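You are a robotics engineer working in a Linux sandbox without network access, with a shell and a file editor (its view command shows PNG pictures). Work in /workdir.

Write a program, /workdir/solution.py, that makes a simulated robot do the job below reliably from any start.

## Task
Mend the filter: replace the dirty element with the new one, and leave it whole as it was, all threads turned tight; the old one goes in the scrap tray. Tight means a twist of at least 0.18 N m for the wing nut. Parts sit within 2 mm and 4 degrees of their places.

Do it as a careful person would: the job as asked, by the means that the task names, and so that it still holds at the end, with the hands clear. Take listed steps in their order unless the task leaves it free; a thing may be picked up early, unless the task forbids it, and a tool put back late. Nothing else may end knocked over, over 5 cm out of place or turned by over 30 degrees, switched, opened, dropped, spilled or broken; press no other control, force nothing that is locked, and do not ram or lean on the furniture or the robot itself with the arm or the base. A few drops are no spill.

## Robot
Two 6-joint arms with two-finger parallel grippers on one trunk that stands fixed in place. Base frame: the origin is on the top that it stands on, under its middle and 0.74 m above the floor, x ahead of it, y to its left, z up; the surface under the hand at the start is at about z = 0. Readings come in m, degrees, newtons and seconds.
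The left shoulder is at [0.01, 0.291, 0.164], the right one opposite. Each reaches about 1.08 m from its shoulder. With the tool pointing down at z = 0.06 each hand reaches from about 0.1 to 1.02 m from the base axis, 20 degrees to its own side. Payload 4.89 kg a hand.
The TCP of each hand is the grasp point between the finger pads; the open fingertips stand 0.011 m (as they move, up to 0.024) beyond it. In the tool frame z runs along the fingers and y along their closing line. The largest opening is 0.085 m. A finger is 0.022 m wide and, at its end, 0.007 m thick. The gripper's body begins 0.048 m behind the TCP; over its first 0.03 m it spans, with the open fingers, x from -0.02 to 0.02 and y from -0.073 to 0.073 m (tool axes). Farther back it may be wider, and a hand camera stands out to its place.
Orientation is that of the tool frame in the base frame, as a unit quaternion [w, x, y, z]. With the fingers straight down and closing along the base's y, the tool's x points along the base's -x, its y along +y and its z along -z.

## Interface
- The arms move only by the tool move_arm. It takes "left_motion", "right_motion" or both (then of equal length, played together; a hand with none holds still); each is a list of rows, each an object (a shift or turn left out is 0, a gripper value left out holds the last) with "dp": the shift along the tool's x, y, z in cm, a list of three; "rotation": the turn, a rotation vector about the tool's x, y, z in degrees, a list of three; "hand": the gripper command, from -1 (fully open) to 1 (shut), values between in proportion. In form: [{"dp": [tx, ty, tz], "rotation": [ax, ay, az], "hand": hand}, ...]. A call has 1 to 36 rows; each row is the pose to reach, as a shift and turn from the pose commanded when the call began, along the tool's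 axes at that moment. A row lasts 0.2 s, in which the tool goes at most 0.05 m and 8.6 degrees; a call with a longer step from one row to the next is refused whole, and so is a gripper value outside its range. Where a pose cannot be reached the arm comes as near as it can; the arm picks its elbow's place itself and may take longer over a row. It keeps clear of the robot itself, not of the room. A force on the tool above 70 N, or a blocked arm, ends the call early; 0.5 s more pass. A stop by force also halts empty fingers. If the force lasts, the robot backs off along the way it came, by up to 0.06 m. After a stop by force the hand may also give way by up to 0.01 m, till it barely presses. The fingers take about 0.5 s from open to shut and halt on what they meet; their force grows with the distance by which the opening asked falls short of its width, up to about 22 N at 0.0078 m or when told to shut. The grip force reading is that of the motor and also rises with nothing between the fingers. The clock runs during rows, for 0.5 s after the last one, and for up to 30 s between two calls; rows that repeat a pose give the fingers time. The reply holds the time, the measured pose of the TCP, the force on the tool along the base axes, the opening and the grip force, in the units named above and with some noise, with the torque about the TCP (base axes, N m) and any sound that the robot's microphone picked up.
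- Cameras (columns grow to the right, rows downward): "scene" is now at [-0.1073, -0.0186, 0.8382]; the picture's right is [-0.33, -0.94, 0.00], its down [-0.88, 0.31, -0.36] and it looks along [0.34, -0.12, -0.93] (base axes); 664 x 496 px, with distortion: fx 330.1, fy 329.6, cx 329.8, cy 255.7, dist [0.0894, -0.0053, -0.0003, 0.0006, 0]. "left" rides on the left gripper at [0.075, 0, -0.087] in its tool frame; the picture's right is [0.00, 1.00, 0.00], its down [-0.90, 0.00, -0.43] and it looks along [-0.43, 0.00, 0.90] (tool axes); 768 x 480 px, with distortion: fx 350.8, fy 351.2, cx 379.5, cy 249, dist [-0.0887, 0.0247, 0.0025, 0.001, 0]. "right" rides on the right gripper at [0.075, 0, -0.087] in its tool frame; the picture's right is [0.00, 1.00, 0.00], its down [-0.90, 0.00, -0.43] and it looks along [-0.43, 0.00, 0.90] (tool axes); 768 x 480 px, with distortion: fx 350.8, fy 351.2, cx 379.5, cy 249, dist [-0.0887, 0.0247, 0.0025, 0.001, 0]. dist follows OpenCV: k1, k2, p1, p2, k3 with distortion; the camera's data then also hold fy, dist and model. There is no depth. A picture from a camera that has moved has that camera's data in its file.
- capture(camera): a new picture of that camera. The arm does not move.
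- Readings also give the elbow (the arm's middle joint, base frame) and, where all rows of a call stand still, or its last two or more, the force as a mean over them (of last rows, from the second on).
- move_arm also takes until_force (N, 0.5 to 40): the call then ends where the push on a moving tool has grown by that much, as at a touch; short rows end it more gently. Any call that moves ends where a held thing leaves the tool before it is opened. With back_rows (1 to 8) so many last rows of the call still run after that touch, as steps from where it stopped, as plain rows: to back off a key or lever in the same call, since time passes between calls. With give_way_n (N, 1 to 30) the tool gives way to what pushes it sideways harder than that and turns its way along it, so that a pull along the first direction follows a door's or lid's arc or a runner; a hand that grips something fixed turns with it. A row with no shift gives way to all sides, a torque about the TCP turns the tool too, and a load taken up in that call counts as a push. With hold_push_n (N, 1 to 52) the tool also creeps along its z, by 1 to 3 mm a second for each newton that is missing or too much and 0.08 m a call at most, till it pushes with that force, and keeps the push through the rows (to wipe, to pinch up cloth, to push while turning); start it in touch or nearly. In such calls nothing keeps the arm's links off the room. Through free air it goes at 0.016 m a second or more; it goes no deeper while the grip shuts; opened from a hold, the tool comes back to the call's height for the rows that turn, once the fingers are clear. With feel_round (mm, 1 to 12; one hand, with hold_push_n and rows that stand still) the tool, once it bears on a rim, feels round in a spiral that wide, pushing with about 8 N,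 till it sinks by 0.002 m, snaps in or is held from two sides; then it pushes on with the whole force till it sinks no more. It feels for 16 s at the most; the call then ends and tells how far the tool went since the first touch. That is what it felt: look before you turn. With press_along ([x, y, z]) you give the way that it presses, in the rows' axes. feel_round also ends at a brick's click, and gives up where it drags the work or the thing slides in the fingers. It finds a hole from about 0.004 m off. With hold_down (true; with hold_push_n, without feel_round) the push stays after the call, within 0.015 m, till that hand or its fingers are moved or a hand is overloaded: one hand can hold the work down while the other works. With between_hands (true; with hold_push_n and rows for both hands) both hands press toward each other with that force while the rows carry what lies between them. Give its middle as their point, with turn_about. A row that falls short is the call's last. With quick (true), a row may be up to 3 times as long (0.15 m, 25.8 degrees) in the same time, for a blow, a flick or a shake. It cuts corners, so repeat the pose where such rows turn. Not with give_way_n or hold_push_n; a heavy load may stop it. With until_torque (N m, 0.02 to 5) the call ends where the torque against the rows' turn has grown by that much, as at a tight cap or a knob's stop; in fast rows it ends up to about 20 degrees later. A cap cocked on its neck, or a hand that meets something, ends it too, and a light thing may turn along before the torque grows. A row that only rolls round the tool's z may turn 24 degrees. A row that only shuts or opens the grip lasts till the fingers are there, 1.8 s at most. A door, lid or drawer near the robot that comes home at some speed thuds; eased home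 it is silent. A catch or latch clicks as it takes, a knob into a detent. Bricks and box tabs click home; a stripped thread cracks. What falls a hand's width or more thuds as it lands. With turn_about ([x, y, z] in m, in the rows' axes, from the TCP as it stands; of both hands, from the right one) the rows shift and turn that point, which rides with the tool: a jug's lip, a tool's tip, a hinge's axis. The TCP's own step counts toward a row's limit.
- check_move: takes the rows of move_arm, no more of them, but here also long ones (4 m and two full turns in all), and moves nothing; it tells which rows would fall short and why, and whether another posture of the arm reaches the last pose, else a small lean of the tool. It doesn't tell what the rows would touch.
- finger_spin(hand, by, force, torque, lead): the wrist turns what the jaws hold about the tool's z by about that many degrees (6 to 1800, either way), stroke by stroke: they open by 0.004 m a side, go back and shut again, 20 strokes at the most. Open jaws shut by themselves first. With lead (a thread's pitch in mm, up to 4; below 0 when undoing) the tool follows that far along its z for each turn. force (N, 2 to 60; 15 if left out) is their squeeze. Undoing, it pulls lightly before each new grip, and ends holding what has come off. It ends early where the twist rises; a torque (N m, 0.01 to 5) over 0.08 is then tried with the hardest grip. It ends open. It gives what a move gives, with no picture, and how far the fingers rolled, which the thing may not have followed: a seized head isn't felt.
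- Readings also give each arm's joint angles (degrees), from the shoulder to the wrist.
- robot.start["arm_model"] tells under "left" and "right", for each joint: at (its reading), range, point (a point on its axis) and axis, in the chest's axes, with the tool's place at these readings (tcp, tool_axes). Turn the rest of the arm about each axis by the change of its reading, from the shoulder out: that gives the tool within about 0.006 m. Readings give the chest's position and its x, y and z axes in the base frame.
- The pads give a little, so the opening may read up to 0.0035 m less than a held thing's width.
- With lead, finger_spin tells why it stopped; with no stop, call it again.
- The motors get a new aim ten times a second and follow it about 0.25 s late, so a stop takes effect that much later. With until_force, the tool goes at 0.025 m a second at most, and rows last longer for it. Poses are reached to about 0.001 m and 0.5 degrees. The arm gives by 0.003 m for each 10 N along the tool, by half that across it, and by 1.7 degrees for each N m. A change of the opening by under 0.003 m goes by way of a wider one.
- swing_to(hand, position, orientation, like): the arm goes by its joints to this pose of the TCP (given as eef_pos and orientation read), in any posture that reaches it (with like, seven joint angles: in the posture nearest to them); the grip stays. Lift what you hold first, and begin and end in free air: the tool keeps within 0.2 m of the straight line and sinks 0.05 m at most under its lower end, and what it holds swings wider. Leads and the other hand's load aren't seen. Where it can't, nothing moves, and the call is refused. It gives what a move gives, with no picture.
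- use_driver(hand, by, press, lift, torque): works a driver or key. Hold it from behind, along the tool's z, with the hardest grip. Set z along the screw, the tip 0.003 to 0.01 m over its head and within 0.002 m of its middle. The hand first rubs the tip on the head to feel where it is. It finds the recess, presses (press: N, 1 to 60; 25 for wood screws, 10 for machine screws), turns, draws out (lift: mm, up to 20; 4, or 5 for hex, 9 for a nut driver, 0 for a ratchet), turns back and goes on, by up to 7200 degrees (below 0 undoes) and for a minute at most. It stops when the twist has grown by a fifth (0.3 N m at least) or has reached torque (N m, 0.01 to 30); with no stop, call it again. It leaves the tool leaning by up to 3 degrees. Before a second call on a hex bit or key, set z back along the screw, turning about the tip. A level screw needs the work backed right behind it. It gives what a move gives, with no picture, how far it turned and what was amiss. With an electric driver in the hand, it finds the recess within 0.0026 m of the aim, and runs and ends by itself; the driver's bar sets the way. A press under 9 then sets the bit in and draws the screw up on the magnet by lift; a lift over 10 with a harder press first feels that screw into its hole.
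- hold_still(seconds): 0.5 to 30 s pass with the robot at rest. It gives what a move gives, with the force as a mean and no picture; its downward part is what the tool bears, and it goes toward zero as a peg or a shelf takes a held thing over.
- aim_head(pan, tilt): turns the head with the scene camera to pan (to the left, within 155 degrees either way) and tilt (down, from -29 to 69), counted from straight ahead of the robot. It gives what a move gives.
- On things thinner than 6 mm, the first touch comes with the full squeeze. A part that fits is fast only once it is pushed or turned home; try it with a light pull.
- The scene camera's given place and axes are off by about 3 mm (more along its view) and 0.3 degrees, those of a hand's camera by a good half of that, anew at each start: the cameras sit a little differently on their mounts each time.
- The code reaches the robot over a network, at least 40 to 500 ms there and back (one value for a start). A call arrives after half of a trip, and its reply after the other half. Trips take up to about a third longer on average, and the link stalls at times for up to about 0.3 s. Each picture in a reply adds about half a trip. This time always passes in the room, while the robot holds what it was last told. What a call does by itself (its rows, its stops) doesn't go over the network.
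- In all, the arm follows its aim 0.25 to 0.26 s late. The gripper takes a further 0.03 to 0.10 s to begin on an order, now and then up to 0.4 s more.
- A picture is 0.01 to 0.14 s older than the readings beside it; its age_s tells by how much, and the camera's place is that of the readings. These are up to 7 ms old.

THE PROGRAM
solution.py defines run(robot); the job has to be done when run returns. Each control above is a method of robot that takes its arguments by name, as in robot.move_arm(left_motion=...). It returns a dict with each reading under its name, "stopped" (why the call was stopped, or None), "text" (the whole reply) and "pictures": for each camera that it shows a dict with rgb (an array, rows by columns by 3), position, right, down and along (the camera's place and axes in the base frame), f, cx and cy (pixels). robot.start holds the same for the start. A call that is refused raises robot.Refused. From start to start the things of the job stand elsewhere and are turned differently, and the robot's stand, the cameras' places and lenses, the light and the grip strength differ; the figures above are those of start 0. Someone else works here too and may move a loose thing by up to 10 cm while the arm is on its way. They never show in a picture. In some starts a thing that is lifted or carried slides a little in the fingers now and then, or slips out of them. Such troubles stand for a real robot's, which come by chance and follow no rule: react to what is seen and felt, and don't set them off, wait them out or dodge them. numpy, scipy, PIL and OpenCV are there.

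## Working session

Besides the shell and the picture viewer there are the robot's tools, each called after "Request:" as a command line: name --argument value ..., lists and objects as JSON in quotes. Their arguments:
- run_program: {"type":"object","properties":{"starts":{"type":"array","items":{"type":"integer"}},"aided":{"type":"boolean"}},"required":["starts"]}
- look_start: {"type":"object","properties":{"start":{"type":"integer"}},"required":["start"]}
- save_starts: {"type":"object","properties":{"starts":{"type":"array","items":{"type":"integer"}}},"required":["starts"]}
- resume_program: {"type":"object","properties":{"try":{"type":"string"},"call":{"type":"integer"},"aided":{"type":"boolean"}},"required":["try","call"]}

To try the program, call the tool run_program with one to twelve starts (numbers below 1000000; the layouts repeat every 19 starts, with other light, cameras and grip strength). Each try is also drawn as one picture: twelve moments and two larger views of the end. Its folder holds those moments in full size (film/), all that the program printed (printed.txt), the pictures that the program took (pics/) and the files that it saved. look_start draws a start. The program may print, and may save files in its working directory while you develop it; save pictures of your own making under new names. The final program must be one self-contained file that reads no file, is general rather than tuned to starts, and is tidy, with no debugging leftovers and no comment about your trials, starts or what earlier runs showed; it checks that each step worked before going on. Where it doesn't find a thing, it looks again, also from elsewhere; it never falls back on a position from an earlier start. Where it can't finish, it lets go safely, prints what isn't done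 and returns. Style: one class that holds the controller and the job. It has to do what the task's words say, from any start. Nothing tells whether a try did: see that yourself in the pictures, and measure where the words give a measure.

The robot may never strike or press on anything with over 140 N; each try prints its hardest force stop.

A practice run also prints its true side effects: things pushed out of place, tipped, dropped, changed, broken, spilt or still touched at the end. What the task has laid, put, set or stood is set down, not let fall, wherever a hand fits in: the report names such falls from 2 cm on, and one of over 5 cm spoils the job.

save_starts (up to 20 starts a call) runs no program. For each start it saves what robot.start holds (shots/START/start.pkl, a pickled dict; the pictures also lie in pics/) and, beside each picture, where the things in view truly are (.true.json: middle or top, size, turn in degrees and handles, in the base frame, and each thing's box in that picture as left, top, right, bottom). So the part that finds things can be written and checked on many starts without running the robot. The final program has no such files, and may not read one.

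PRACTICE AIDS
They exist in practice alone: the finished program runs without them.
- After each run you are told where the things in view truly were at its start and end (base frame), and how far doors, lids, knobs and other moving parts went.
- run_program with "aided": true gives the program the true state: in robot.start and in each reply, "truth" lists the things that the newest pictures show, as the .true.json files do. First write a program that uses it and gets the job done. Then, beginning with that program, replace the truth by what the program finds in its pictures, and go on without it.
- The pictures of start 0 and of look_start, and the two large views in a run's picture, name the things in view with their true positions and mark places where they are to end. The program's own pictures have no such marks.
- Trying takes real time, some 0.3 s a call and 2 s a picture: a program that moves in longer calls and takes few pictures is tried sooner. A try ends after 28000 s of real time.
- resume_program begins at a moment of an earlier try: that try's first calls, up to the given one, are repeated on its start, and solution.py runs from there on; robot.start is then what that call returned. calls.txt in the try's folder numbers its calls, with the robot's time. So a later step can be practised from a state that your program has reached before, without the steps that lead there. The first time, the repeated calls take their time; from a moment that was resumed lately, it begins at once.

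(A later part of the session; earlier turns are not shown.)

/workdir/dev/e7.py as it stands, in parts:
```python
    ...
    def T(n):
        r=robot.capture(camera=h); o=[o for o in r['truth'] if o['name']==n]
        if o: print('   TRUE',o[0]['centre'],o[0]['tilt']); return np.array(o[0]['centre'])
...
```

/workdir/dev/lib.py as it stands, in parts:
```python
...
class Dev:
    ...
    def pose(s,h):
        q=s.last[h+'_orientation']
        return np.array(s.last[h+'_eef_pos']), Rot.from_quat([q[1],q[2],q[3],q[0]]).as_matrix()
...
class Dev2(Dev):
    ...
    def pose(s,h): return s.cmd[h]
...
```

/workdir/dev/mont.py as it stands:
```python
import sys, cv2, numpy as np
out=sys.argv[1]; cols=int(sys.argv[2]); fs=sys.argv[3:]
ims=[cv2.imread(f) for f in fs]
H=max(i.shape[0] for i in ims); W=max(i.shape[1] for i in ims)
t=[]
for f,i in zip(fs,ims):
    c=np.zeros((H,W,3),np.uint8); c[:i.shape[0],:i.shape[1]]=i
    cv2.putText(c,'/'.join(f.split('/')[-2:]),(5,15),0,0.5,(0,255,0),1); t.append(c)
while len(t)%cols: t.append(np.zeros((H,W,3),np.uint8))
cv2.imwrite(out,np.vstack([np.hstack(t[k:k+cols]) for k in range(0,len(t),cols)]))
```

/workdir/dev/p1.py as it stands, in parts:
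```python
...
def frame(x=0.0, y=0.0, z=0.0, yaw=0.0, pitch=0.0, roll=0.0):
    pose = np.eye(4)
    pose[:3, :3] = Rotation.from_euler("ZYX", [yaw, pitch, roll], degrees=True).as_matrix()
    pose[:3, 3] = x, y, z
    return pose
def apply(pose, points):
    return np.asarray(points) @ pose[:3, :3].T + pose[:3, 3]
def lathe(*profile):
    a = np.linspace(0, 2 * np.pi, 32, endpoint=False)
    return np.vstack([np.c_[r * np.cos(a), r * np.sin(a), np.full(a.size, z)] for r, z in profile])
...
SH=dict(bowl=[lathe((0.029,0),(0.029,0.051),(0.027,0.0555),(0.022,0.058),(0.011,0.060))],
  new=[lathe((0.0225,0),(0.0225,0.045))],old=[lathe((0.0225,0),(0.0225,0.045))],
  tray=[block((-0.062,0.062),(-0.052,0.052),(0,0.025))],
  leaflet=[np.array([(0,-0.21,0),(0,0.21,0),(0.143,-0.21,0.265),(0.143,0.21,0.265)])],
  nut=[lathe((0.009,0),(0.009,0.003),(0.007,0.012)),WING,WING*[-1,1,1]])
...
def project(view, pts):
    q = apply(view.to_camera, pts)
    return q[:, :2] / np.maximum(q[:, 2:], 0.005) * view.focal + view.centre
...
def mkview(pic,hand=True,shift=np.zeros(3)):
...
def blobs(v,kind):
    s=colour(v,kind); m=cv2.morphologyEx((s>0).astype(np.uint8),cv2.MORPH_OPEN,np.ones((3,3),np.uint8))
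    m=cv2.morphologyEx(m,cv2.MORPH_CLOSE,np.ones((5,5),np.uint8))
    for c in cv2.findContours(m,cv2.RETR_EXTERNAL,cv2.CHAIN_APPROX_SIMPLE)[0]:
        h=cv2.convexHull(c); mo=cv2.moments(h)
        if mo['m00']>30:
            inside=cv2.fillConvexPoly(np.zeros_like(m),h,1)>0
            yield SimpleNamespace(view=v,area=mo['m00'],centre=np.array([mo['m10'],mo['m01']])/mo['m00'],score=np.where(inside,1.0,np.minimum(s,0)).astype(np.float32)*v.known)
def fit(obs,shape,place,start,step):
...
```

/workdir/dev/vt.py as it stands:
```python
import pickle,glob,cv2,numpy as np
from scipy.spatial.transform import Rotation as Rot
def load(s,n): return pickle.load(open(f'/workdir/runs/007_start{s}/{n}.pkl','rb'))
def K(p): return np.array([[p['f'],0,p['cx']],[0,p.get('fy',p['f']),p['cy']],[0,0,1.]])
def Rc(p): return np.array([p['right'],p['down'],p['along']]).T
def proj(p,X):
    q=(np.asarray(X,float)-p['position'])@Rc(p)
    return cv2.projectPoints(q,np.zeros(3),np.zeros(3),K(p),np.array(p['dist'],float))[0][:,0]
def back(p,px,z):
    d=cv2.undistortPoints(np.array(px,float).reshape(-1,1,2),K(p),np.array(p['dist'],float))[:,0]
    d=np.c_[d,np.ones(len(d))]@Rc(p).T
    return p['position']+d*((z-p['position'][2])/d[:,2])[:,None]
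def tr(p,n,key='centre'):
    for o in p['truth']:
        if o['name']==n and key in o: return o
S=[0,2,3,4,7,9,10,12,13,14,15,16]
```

View /workdir/tmp/m.png

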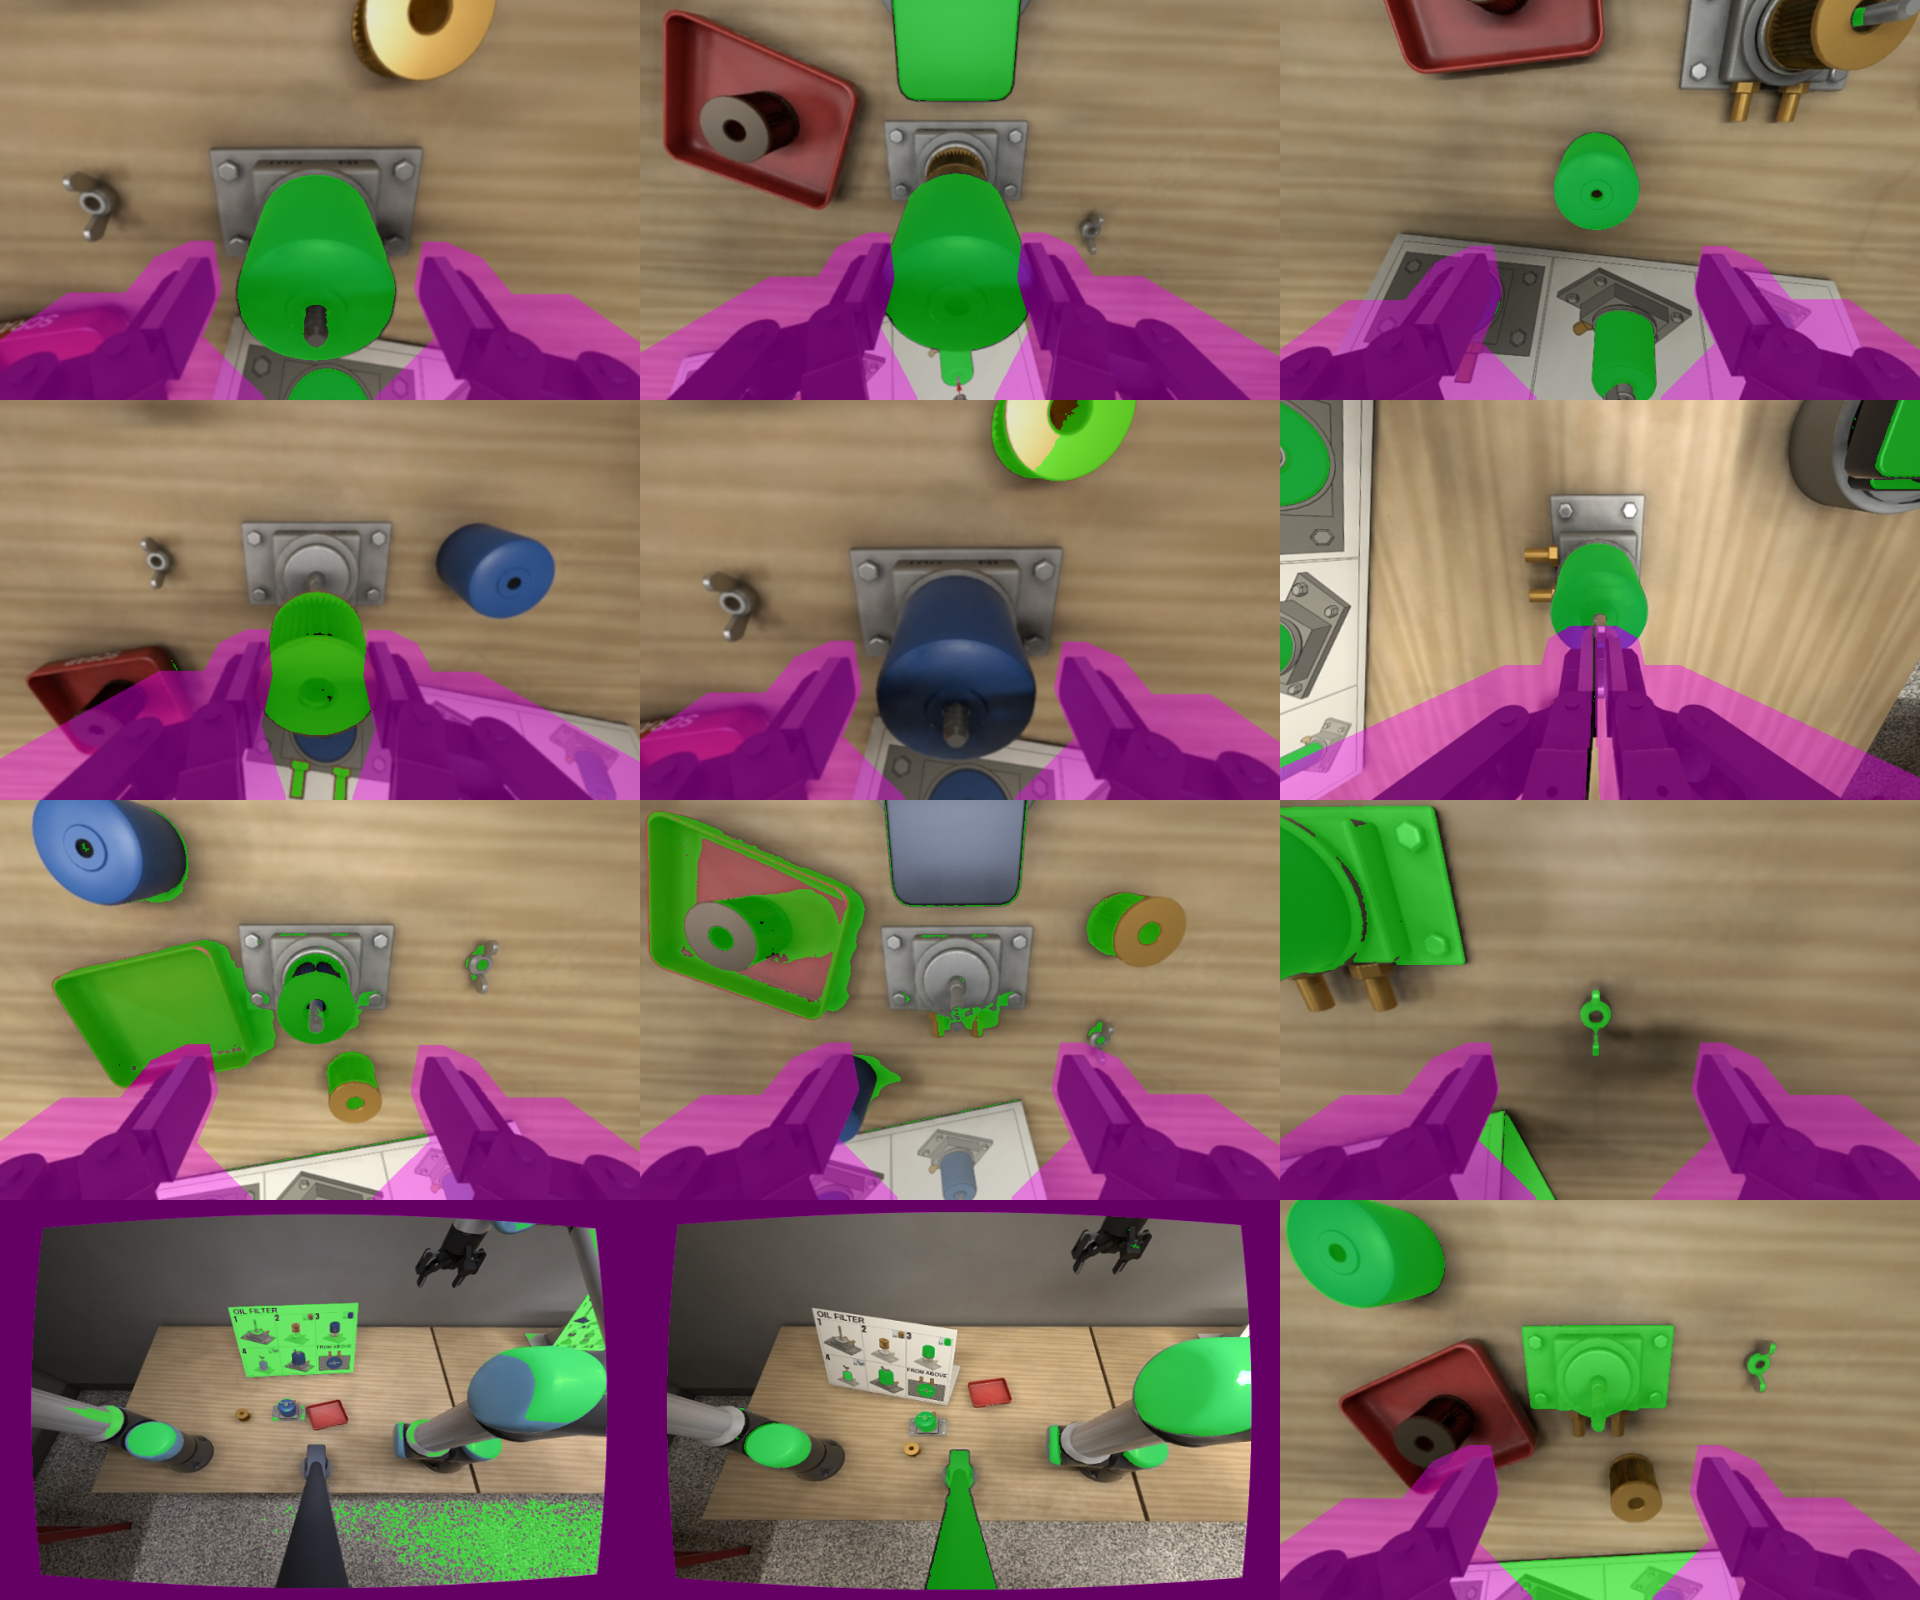

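```bash
cd /workdir && sed -i 's/score=np.where(inside,1.0,np.minimum(s,0))/score=np.where(inside,np.maximum(s,0),np.minimum(s,0))/' dev/p1.py && cat > tmp/a.py <<'E'
import sys,json,time; sys.path.insert(0,'dev')
from vt import load,S,tr; from p1 import *
np.set_printoptions(precision=1,suppress=True,linewidth=200)
NM=dict(bowl='filter bowl',new='new element',nut='wing nut'); H=dict(bowl=0.03,new=0.0225,nut=0.011)
def near(v,k,c): return min(blobs(v,k),key=lambda b:np.linalg.norm(b.centre-project(v,[c])[0]))
RING=[lathe((0.0075,0.012))]
for usez in (0,1):
  E={}
  for s in S:
    est=[];Rs=[]
    for n in('k1','k5'):
        p=load(s,n); v=mkview(p); c=np.array(tr(p,'filter bowl')['centre']); b=near(v,'bowl',c)
        if usez: q,a=fit([b],SH['bowl'],frame,[c[0]+.003,c[1],0.03],[.004]*3)
        else: q,a=fit([b],SH['bowl'],lambda x,y:frame(x,y,0.03),[c[0]+.003,c[1]],[.004]*2); a=np.r_[a,0.03]
        est.append(a-[0,0,0.03]); Rs.append(v.pose[:3,:3])
    A=np.vstack([np.c_[np.eye(3)[:,:2],-R] for R in Rs]); x=np.linalg.lstsq(A,np.concatenate(est),rcond=None)[0]; sh=x[2:]
    E.setdefault('stud',[]).append((x[:2]-c[:2])*1000); E.setdefault('q',[]).append([q*100]); E.setdefault('shift',[]).append(sh*1000)
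    for n,k in(('e_hov_0','new'),('e_pre','new'),('b_hov_0','bowl'),('b_pre2','bowl'),('n_hov_0','nut'),('n_hov2','nut')):
        try: p=load(s,n)
        except: continue
        v=mkview(p,shift=sh); o=tr(p,NM[k])
        if o is None: continue
        c=np.array(o['centre']); b=near(v,k,c)
        if k=='nut': q,a=fit([b],SH[k],lambda x,y,w:frame(x,y,0,w),[c[0]+.002,c[1]+.001,o['yaw']+10],[.003,.003,20]); E.setdefault(n+'yaw',[]).append([a[2]-o['yaw']])
        else: q,a=fit([b],SH[k],frame,[c[0]+.003,c[1]],[.004]*2)
        E.setdefault(n,[]).append(np.r_[(a[:2]-c[:2])*1000,q*100])
    for n,k in(('e_grip','new'),('e_up','new'),('b_grip2','bowl'),('b_up2','bowl'),('b_up','bowl')):
        try: p=load(s,n)
        except: continue
        v=mkview(p,shift=sh); o=tr(p,NM[k])
        if o is None or p['state']['right_gripper_width']<0.03: continue
        c=np.array(o['centre']); b=near(v,k,c); T=v.tool@frame(pitch=180); g=apply(np.linalg.inv(T),[c])[0]
        q,a=fit([b],SH[k],lambda x,z,t:T@frame(x,0,z,0,t)@frame(z=-H[k]),[0,-0.019,0],[.003,.003,4])
        E.setdefault(n,[]).append(np.r_[(a[:2]-g[[0,2]])*1000,abs(a[2])-o['tilt'],q*100])
  print('usez',usez)
  for k,e in E.items(): e=np.array(e); print(f'{k:12s}',len(e),'mean',e.mean(0),'sd',e.std(0),'min',e.min(0),'max',e.max(0))
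E
time python3 tmp/a.py
```

```text
usez 0
stud         12 mean [ 0.  -0.5] sd [0.9 1. ] min [-1.5 -2.1] max [1.3 0.7]
q            12 mean [97.3] sd [1.7] min [93.7] max [99.1]
shift        12 mean [ 0.1 -1.1 -0.5] sd [0.8 1.5 0.7] min [-1.8 -3.4 -1.6] max [1.4 1.6 0.8]
e_hov_0      11 mean [-0.6 -0.2 97.7] sd [0.9 1.1 1.8] min [-1.8 -2.3 94. ] max [ 0.9  1.3 99.7]
e_pre        11 mean [-0.5 -0.2 94.1] sd [1.1 1.1 3.7] min [-2.8 -1.8 86.7] max [ 1.3  1.3 99.5]
b_hov_0      11 mean [ 0.6 -0.1 98.3] sd [0.9 1.  1.2] min [-1.1 -1.8 96. ] max [ 2.   1.1 99.6]
b_pre2       11 mean [ 0.5 -0.1 95.8] sd [1.3 0.9 2.3] min [-1.7 -1.5 91.5] max [ 2.3  1.1 98.5]
e_grip       11 mean [ 0.4 -1.6  2.5 97.8] sd [1.1 2.5 2.1 0.8] min [-1.2 -6.1  0.5 96.5] max [ 2.5  2.3  6.5 99.7]
e_up         11 mean [ 1.3 -2.5  2.  98.2] sd [1.3 2.3 1.4 0.6] min [-0.6 -6.8  0.2 97.2] max [ 3.4  1.2  4.3 99.1]
b_grip2      10 mean [-0.2  1.5  1.7 98.4] sd [1.5 3.  0.9 0.6] min [-2.8 -4.   0.  97.1] max [ 2.   5.4  3.3 99.1]
b_up         11 mean [-0.7  2.1  2.7 97.3] sd [1.3 2.5 2.2 1.4] min [-3.2 -2.4  0.1 94.4] max [ 1.9  6.3  7.2 99. ]
n_hov_0yaw   9 mean [-0.4] sd [0.6] min [-1.7] max [0.6]
n_hov_0      9 mean [ 1.1 -0.1 93.3] sd [0.9 1.  2.2] min [-0.7 -1.4 88.4] max [ 2.4  1.2 95.9]
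n_hov2yaw    9 mean [-0.1] sd [0.5] min [-0.9] max [0.9]
n_hov2       9 mean [ 1.6  0.  76.7] sd [ 1.2  1.  10.2] min [-0.5 -1.4 59.4] max [ 3.3  1.4 92.8]
b_up2        9 mean [-0.9  2.2  1.4 97.5] sd [1.1 3.1 0.8 2. ] min [-3.  -3.8  0.  93.7] max [ 0.3  7.   2.6 99.4]
usez 1
stud         12 mean [-0.  -0.8] sd [0.8 1. ] min [-1.3 -2.1] max [1.2 0.6]
q            12 mean [99.3] sd [0.2] min [99.] max [99.7]
shift        12 mean [ 0.1 -1.3  1.9] sd [0.9 1.3 3.1] min [-1.8 -3.3 -4.3] max [1.3 1.1 7. ]
e_hov_0      11 mean [-0.4 -0.2 96.4] sd [1.1 1.1 0.6] min [-2.2 -1.9 95.5] max [ 1.3  1.5 97.6]
e_pre        11 mean [-1.3 -0.1 93.7] sd [1.3 1.2 2.7] min [-3.1 -2.  88.7] max [ 1.5  1.5 96.5]
b_hov_0      11 mean [ 0.5 -0.1 98.7] sd [1.  0.9 0.7] min [-1.5 -1.4 97.4] max [ 1.8  1.1 99.4]
b_pre2       11 mean [ 0.2  0.1 99. ] sd [0.9 0.9 0.4] min [-1.3 -1.2 98.2] max [ 1.4  1.1 99.4]
e_grip       11 mean [ 1.2 -3.5  3.2 97.8] sd [0.6 0.6 1.8 1. ] min [ 0.2 -4.4  1.  96. ] max [ 2.  -2.4  6.3 99.7]
e_up         11 mean [ 2.  -4.3  2.3 98.3] sd [1.1 0.7 1.8 0.5] min [ 0.7 -5.4  0.1 97.4] max [ 5.  -2.9  6.2 99.1]
b_grip2      10 mean [ 0.9 -0.6  1.8 98.4] sd [0.9 0.5 1.  0.6] min [-1.  -1.3  0.2 96.9] max [ 2.   0.3  3.1 99.2]
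b_up         11 mean [ 0.2  0.1  2.6 97.3] sd [1.  0.6 1.3 1.5] min [-1.3 -0.9  0.8 94.5] max [ 1.9  1.4  5.3 99.1]
n_hov_0yaw   9 mean [-0.] sd [0.5] min [-0.9] max [0.9]
n_hov_0      9 mean [ 1.4 -0.2 92.3] sd [1.2 1.  0.8] min [-0.5 -1.5 91.3] max [ 2.8  1.1 93.5]
n_hov2yaw    9 mean [0.2] sd [0.4] min [-0.6] max [0.9]
n_hov2       9 mean [ 1.4 -0.  74.4] sd [ 1.2  0.9 10.7] min [-0.4 -1.2 62.3] max [ 3.1  1.1 91.8]
b_up2        9 mean [ 0.3 -0.1  2.  97.3] sd [0.6 0.8 1.6 2.2] min [-0.6 -1.3  0.1 93.3] max [ 1.5  1.4  4.5 99.5]
real	0m15.027s
user	0m15.562s
sys	0m1.460s
```

```bash
cd /workdir && cat > tmp/b.py <<'E'
import sys,json,time; sys.path.insert(0,'dev')
from vt import load,S,tr; from p1 import *
np.set_printoptions(precision=1,suppress=True,linewidth=200)
for s in S:
    out=[]
    for n,k in(('n_up','wing nut'),('b_grip','filter bowl'),('b_up','filter bowl'),('b_low','filter bowl'),('d_up','dirty element'),('d_low','dirty element'),('e_grip','new element'),('e_up','new element'),('b_grip2','filter bowl'),('b_up2','filter bowl'),('n_grip','wing nut'),('n_up2','wing nut')):
        try: p=load(s,n)
        except: continue
        v=mkview(p); o=tr(p,k)
        if o is None: continue
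        g=apply(np.linalg.inv(v.tool@frame(pitch=180)),[o['centre']])[0]*1000
        out.append(f"{n} {g[0]:.0f},{g[1]:.0f},{g[2]:.0f}/{o['tilt']}")
    print(s,' | '.join(out))
NM=dict(bowl='filter bowl')
def near(v,k,c): return min(blobs(v,k),key=lambda b:np.linalg.norm(b.centre-project(v,[c])[0]))
for s in S:
    est=[];Rs=[]
    for n in('k0','k1','k2','k3','k4','k5'):
        p=load(s,n); v=mkview(p); c=np.array(tr(p,'filter bowl')['centre']); b=near(v,'bowl',c)
        q,a=fit([b],SH['bowl'],lambda x,y:frame(x,y,0.03),[c[0]+.003,c[1]],[.004]*2); est.append((a-c[:2])*1000); Rs.append(v.tool[:2,:2])
    A=np.vstack([np.c_[np.eye(2),R] for R in Rs]); x=np.linalg.lstsq(A,np.concatenate(est),rcond=None)[0]
    print(s,x,np.concatenate(est)-A@x)
E
python3 tmp/b.py
```

```text
0 n_up -0,0,-26/0 | b_grip -1,0,-21/0 | b_up -1,0,-24/0 | b_low -1,0,-23/1 | d_up 3,0,-17/0 | d_low 2,-0,-17/0 | e_grip 2,0,-16/0 | e_up 1,0,-16/0 | b_grip2 -1,-0,-20/0 | b_up2 -2,39,-136/90
2 n_up 0,-0,-27/0 | b_grip 1,0,-19/0 | b_up 1,0,-19/0 | b_low 1,-0,-19/0 | d_up 2,-0,-18/0 | d_low 2,-0,-17/0 | e_grip -0,0,-18/0 | e_up 1,0,-18/0 | b_grip2 -0,0,-20/0 | b_up2 1,-0,-21/0 | n_grip 1,0,-26/0 | n_up2 1,0,-26/0
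3 n_up -0,0,-27/0 | b_grip 2,-0,-19/0 | b_up 2,0,-19/0 | b_low 3,-0,-19/0 | d_up 2,0,-14/0 | d_low 2,-0,-14/0 | e_grip 1,0,-18/0 | e_up 0,0,-18/0 | b_grip2 4,0,-20/0 | b_up2 3,-0,-19/0 | n_grip -2,-0,-26/1 | n_up2 -2,0,-26/1
4 n_up -0,0,-26/1 | b_grip -0,-0,-20/0 | b_up -1,-0,-20/0 | b_low -1,-0,-20/0 | d_up 0,-0,-17/0 | d_low 1,-0,-17/0 | e_grip -1,1,-20/0 | e_up -2,-0,-20/0 | b_grip2 1,-0,-20/0 | b_up2 1,-0,-20/0 | n_grip -1,-1,-27/1 | n_up2 -0,-0,-27/1
7 n_up -0,0,-26/0 | b_grip -1,-0,-20/0 | b_up -1,0,-20/0 | b_low -1,-0,-19/0 | d_up -0,-0,-17/0 | d_low -1,-0,-18/0 | e_grip -1,0,-17/0 | e_up 0,0,-17/0 | b_grip2 -1,-0,-20/0 | b_up2 -0,-0,-21/0 | n_grip 2,-0,-26/1 | n_up2 2,0,-28/3
9 n_up -0,-0,-26/0 | b_grip 1,-0,-20/0 | b_up 1,-0,-19/0 | b_low 1,0,-19/0 | d_up 1,0,-16/0 | d_low 0,-0,-16/0 | e_grip 1,-0,-17/0 | e_up 1,-0,-17/0 | b_grip2 1,0,-20/0 | b_up2 1,0,-20/0 | n_grip -0,0,-27/1 | n_up2 -0,0,-27/1
10 n_up 0,-0,-26/0 | b_grip 1,0,-20/0 | b_up -0,5,-90/16
12 n_up 0,-0,-27/0 | b_grip -1,-0,-21/0 | b_up -1,-0,-21/0 | b_low -1,0,-21/1 | d_up 1,-0,-17/0 | d_low 1,-1,-17/0 | e_grip 0,-0,-17/0 | e_up 1,-0,-18/0 | b_grip2 -1,-1,-21/0 | b_up2 0,-1,-22/0 | n_grip 0,0,-26/0 | n_up2 -0,-0,-26/0
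13 n_up 0,-0,-26/0 | b_grip -0,-0,-22/0 | b_up 1,0,-22/0 | b_low 0,-0,-22/0 | d_up 0,0,-17/0 | d_low -1,0,-17/0 | e_grip -1,1,-17/0 | e_up -1,0,-18/0 | b_grip2 1,0,-20/0 | b_up2 1,-1,-20/0 | n_grip 1,-0,-27/1 | n_up2 1,-1,-26/1
14 n_up -1,-0,-25/0 | b_grip 0,0,-20/0 | b_up -0,1,-22/0 | b_low 0,-0,-23/0 | d_up -2,-0,-17/0 | d_low -2,0,-16/0 | e_grip 0,0,-18/0 | e_up 0,0,-19/0 | b_grip2 0,0,-20/0 | b_up2 0,0,-19/0 | n_grip 0,0,-26/1 | n_up2 -0,1,-27/0
15 n_up -0,-0,-27/0 | b_grip 1,-0,-21/0 | b_up 1,0,-21/0 | b_low 1,0,-21/0 | d_up -0,-0,-17/0 | d_low 0,1,-17/0 | e_grip -3,-0,-16/0 | e_up -2,-0,-17/0 | b_grip2 -20,-21,-54/0 | b_up2 -106,-160,-135/0
16 n_up 0,-0,-27/0 | b_grip -0,-0,-20/0 | b_up -0,-0,-21/0 | b_low -0,-0,-20/0 | d_up -0,-0,-18/0 | d_low -1,0,-18/0 | e_grip -1,-0,-17/0 | e_up -0,0,-17/1 | b_grip2 0,-0,-21/0 | b_up2 1,-0,-20/0 | n_grip -1,-0,-26/1 | n_up2 -1,0,-25/0
0 [-0.1  0.9 -0.3 -1. ] [ 0.1  0.   0.  -0.2 -0.1  0.2  0.2  0.2 -0.5  0.1  0.3 -0.3]
2 [-0.7 -1.1 -0.9 -1.3] [-0.1  0.1 -0.  -0.   1.1 -0.2 -0.   1.  -0.6  0.1 -0.3 -0.9]
3 [ 1.2 -1.3  1.4 -1.3] [-0.2 -0.1  0.1 -0.   0.1  0.   0.2  0.3 -0.4  0.1  0.2 -0.4]
4 [ 1.  -1.3 -2.6  0.3] [ 0.1  0.1 -0.1 -0.   0.1  0.2  0.2  0.2 -0.5  0.   0.2 -0.5]
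7 [ 1.2 -1.4 -1.2 -0.3] [ 0.4  0.2 -0.3  0.4  1.   0.2 -0.1  0.1 -0.6 -0.2 -0.3 -0.7]
9 [-0.   0.2 -1.4 -0.3] [ 0.7  0.3 -0.2 -0.2  0.5  0.3  0.2  0.1 -1.   0.4 -0.1 -0.9]
10 [ 0.3 -2.1  2.  -0.7] [-0.   0.2 -0.3  0.2  0.3  0.2  0.1  0.  -0.2 -0.2  0.1 -0.3]
12 [ 1.3  0.2 -1.8  0.1] [-0.1  0.  -0.   0.4  1.  -0.2 -0.1  0.2 -0.2  0.3 -0.5 -0.7]
13 [-1.1  0.4 -2.   1.6] [-0.3 -0.3 -0.1  0.4  0.4  0.   0.   0.1 -0.2  0.1  0.1 -0.3]
14 [ 0.8  1.1  1.2 -0.2] [-0.1  0.  -0.3  0.2  1.2  0.  -0.1  0.6 -0.5  0.1 -0.3 -1. ]
15 [-1.   0.8 -3.5  0. ] [-0.1  0.2  0.1  0.3 -0.  -0.1  0.4 -0.2 -0.4  0.1  0.  -0.3]
16 [-1.4  0.4 -1.6  0.8] [-0.2 -0.1 -0.1 -0.2  0.3  0.1  0.1  0.3  0.   0.3 -0.1 -0.4]
```

```bash
cd /workdir && cat > tmp/b.py <<'E'
import sys,json,time,pickle; sys.path.insert(0,'dev')
from vt import load,S,tr; from p1 import *
np.set_printoptions(precision=3,suppress=True,linewidth=200)
st=pickle.load(open('shots/0/start.pkl','rb')); print(st['arm_model']['right'])
for s in (0,10,15):
    x=load(s,'lost')['state']; print(x['right_gripper_width'],x['right_finger_force'])
print([ (load(s,'n_up')['state']['right_gripper_width'],load(s,'n_up')['state']['right_finger_force']) for s in S])
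print([ (load(s,'k4')['state']['right_joint angles'][0]) for s in S],[ (load(s,'e_pre')['state']['right_joint angles'][0]) for s in S if s!=10])
for s in range(19):
    a=pickle.load(open(f'shots/{s}/start.pkl','rb')); print(s,a['chest position'],a['arm_model']['right']['joints'][0]['point'] if 'joints' in a['arm_model']['right'] else '',end='; ')
E
python3 tmp/b.py; python3 dev/mont.py tmp/m.png 2 runs/007_start12/{o0,k0,k1,k5}.png
```

```text
{'at': [7.59, -2.05, 0.0, 88.91, 86.85, 90.0, 7.59], 'range': [[-170.0, 170.0], [-95.0, 112.0], [0.0, 0.0], [2.0, 164.0], [-66.0, 273.0], [-170.0, 170.0], [-175.0, 175.0]], 'point': [[0.06, -0.42, 0.0], [0.0418, -0.2832, 0.0], [0.0418, -0.2832, 0.0], [0.044, -0.4151, 0.4248], [0.4319, -0.3634, 0.4463], [0.4152, -0.2375, 0.4463], [0.5143, -0.2243, 0.3463]], 'axis': [[0.0, 0.0, 1.0], [-0.1321, 0.9912, 0.0], [0.0, 0.0, 0.0], [-0.1321, 0.9912, 0.0], [0.1321, -0.9912, 0.0], [-0.9912, -0.1321, 0.0001], [-0.0001, 0.0, -1.0]], 'slides': [False, False, False, False, False, False, False], 'tcp': [0.5143, -0.2243, 0.2042], 'tool_axes': [[-1.0, 0.0, 0.0001], [0.0, 1.0, 0.0], [-0.0001, 0.0, -1.0]]}
0.0 18.2
0.0001 29.5
0.0001 24.1
[(0.0041, 18.0), (0.0039, 30.8), (0.004, 23.3), (0.004, 32.5), (0.0041, 27.4), (0.0041, 23.8), (0.0042, 33.2), (0.0042, 36.6), (0.0039, 18.1), (0.0039, 25.4), (0.004, 30.8), (0.0041, 41.3)]
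[55.6, 54.0, 57.5, 61.9, 54.0, 50.2, 57.4, 61.5, 61.9, 55.6, 57.2, 54.0] [67.0, 69.0, 66.0, 72.8, 69.2, 43.7, 71.9, 65.8, 57.4, 50.3, 71.4]
0 [0.0, -0.0, 0.164] ; 1 [-0.0002, 0.0, 0.164] ; 2 [-0.0, -0.0001, 0.1641] ; 3 [-0.0002, 0.0, 0.164] ; 4 [0.0001, -0.0001, 0.1638] ; 5 [-0.0, 0.0001, 0.1639] ; 6 [-0.0, -0.0001, 0.164] ; 7 [-0.0001, 0.0001, 0.1641] ; 8 [0.0, 0.0002, 0.164] ; 9 [-0.0, -0.0, 0.164] ; 10 [0.0, 0.0, 0.1642] ; 11 [-0.0001, -0.0001, 0.164] ; 12 [0.0001, 0.0, 0.1639] ; 13 [0.0, 0.0001, 0.1641] ; 14 [-0.0001, -0.0001, 0.1641] ; 15 [0.0001, 0.0002, 0.1639] ; 16 [-0.0001, 0.0001, 0.1641] ; 17 [0.0, -0.0001, 0.1639] ; 18 [0.0001, -0.0001, 0.1641] ; 
```

View /workdir/tmp/m.png

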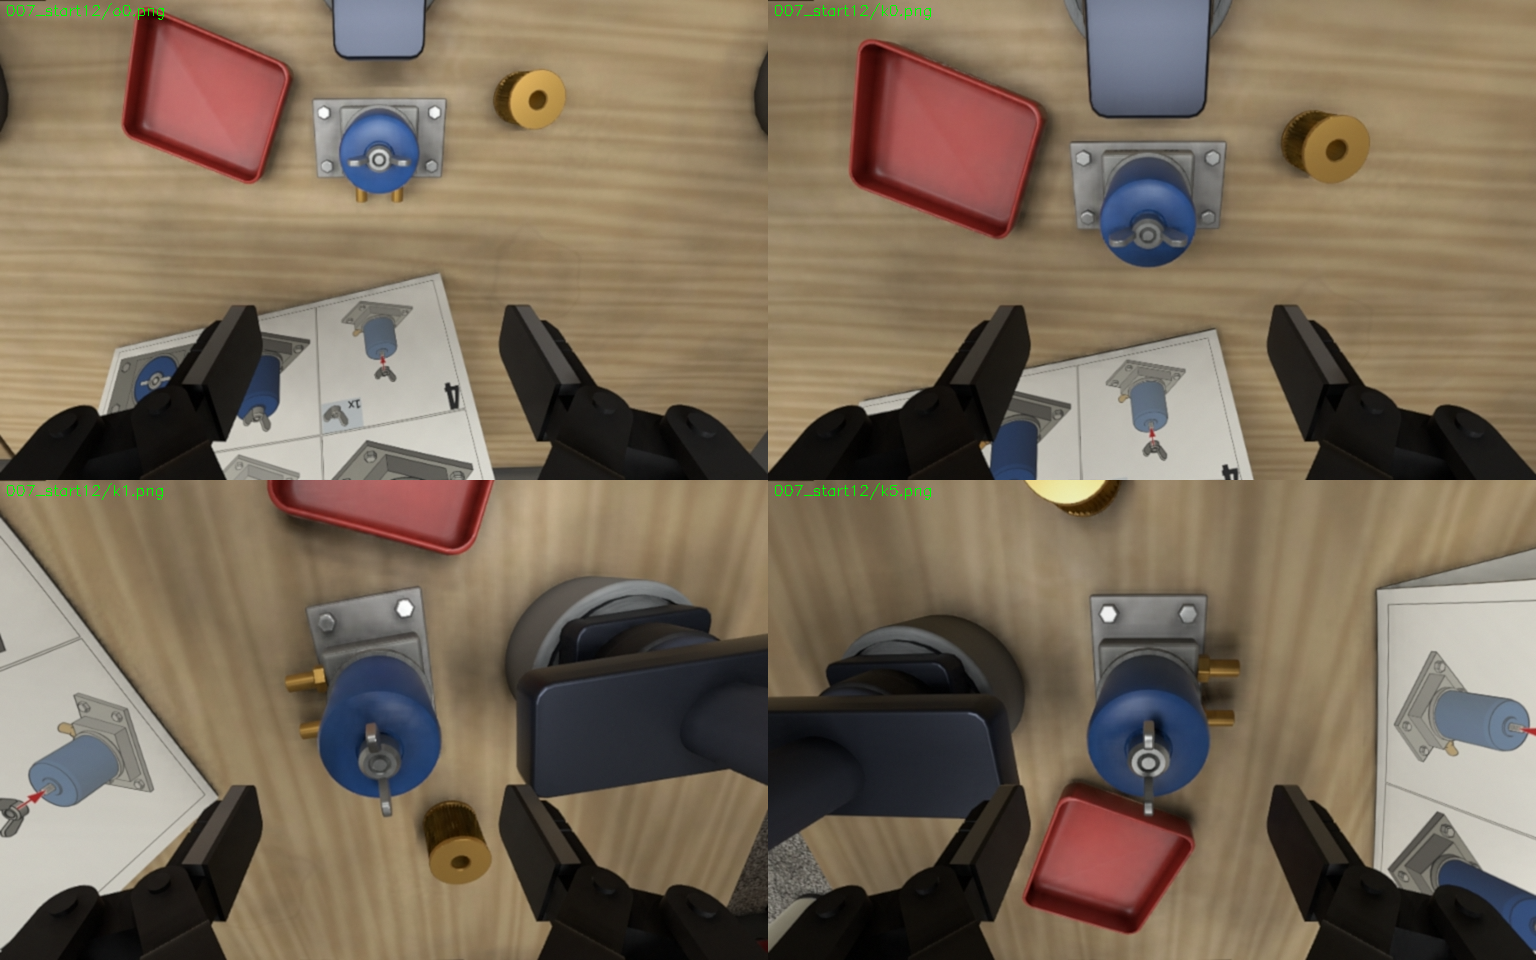

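```bash
cd /workdir && cat > tmp/b.py <<'E'
import sys; sys.path.insert(0,'dev')
from vt import *
np.set_printoptions(precision=3,suppress=True,linewidth=200)
for z in (0.09,0.11,0.12,0.13,0.14):
    print(z,back(load(12,'o0'),[(333,57),(424,57)],z)[:,:2].ravel(),back(load(12,'k0'),[(322,116),(438,116)],z)[:,:2].ravel(),back(load(12,'k5'),[(232,228),(250,338)],z)[:,:2].ravel(),back(load(12,'k1'),[(525,200),(530,318)],z)[:,:2].ravel())
print(back(load(12,'k5'),[(255,200)],0.02),back(load(12,'k1'),[(506,170)],0.02))
p=load(12,'k1'); print(back(p,[(307,127),(419,107)],0.004),back(p,[(287,203),(300,251)],0.015))
E
python3 tmp/b.py
```

```text
0.09 [ 0.074 -0.029  0.074  0.029] [ 0.076 -0.029  0.076  0.03 ] [ 0.072  0.019  0.07  -0.04 ] [ 0.071 -0.021  0.068  0.04 ]
0.11 [ 0.075 -0.026  0.075  0.027] [ 0.075 -0.026  0.075  0.027] [ 0.081  0.027  0.08  -0.023] [ 0.079 -0.029  0.076  0.023]
0.12 [ 0.076 -0.025  0.076  0.026] [ 0.074 -0.024  0.074  0.025] [ 0.086  0.031  0.085 -0.015] [ 0.083 -0.033  0.08   0.015]
0.13 [ 0.077 -0.024  0.077  0.024] [ 0.073 -0.022  0.073  0.024] [ 0.091  0.035  0.089 -0.007] [ 0.086 -0.036  0.084  0.007]
0.14 [ 0.077 -0.023  0.078  0.023] [ 0.072 -0.021  0.072  0.022] [0.095 0.039 0.094 0.002] [ 0.09  -0.04   0.088 -0.001]
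[[0.058 0.01  0.02 ]] [[ 0.056 -0.015  0.02 ]]
[[ 0.171 -0.058  0.004]
 [ 0.102 -0.058  0.004]] [[ 0.193 -0.016  0.015]
 [ 0.193  0.018  0.015]]
```

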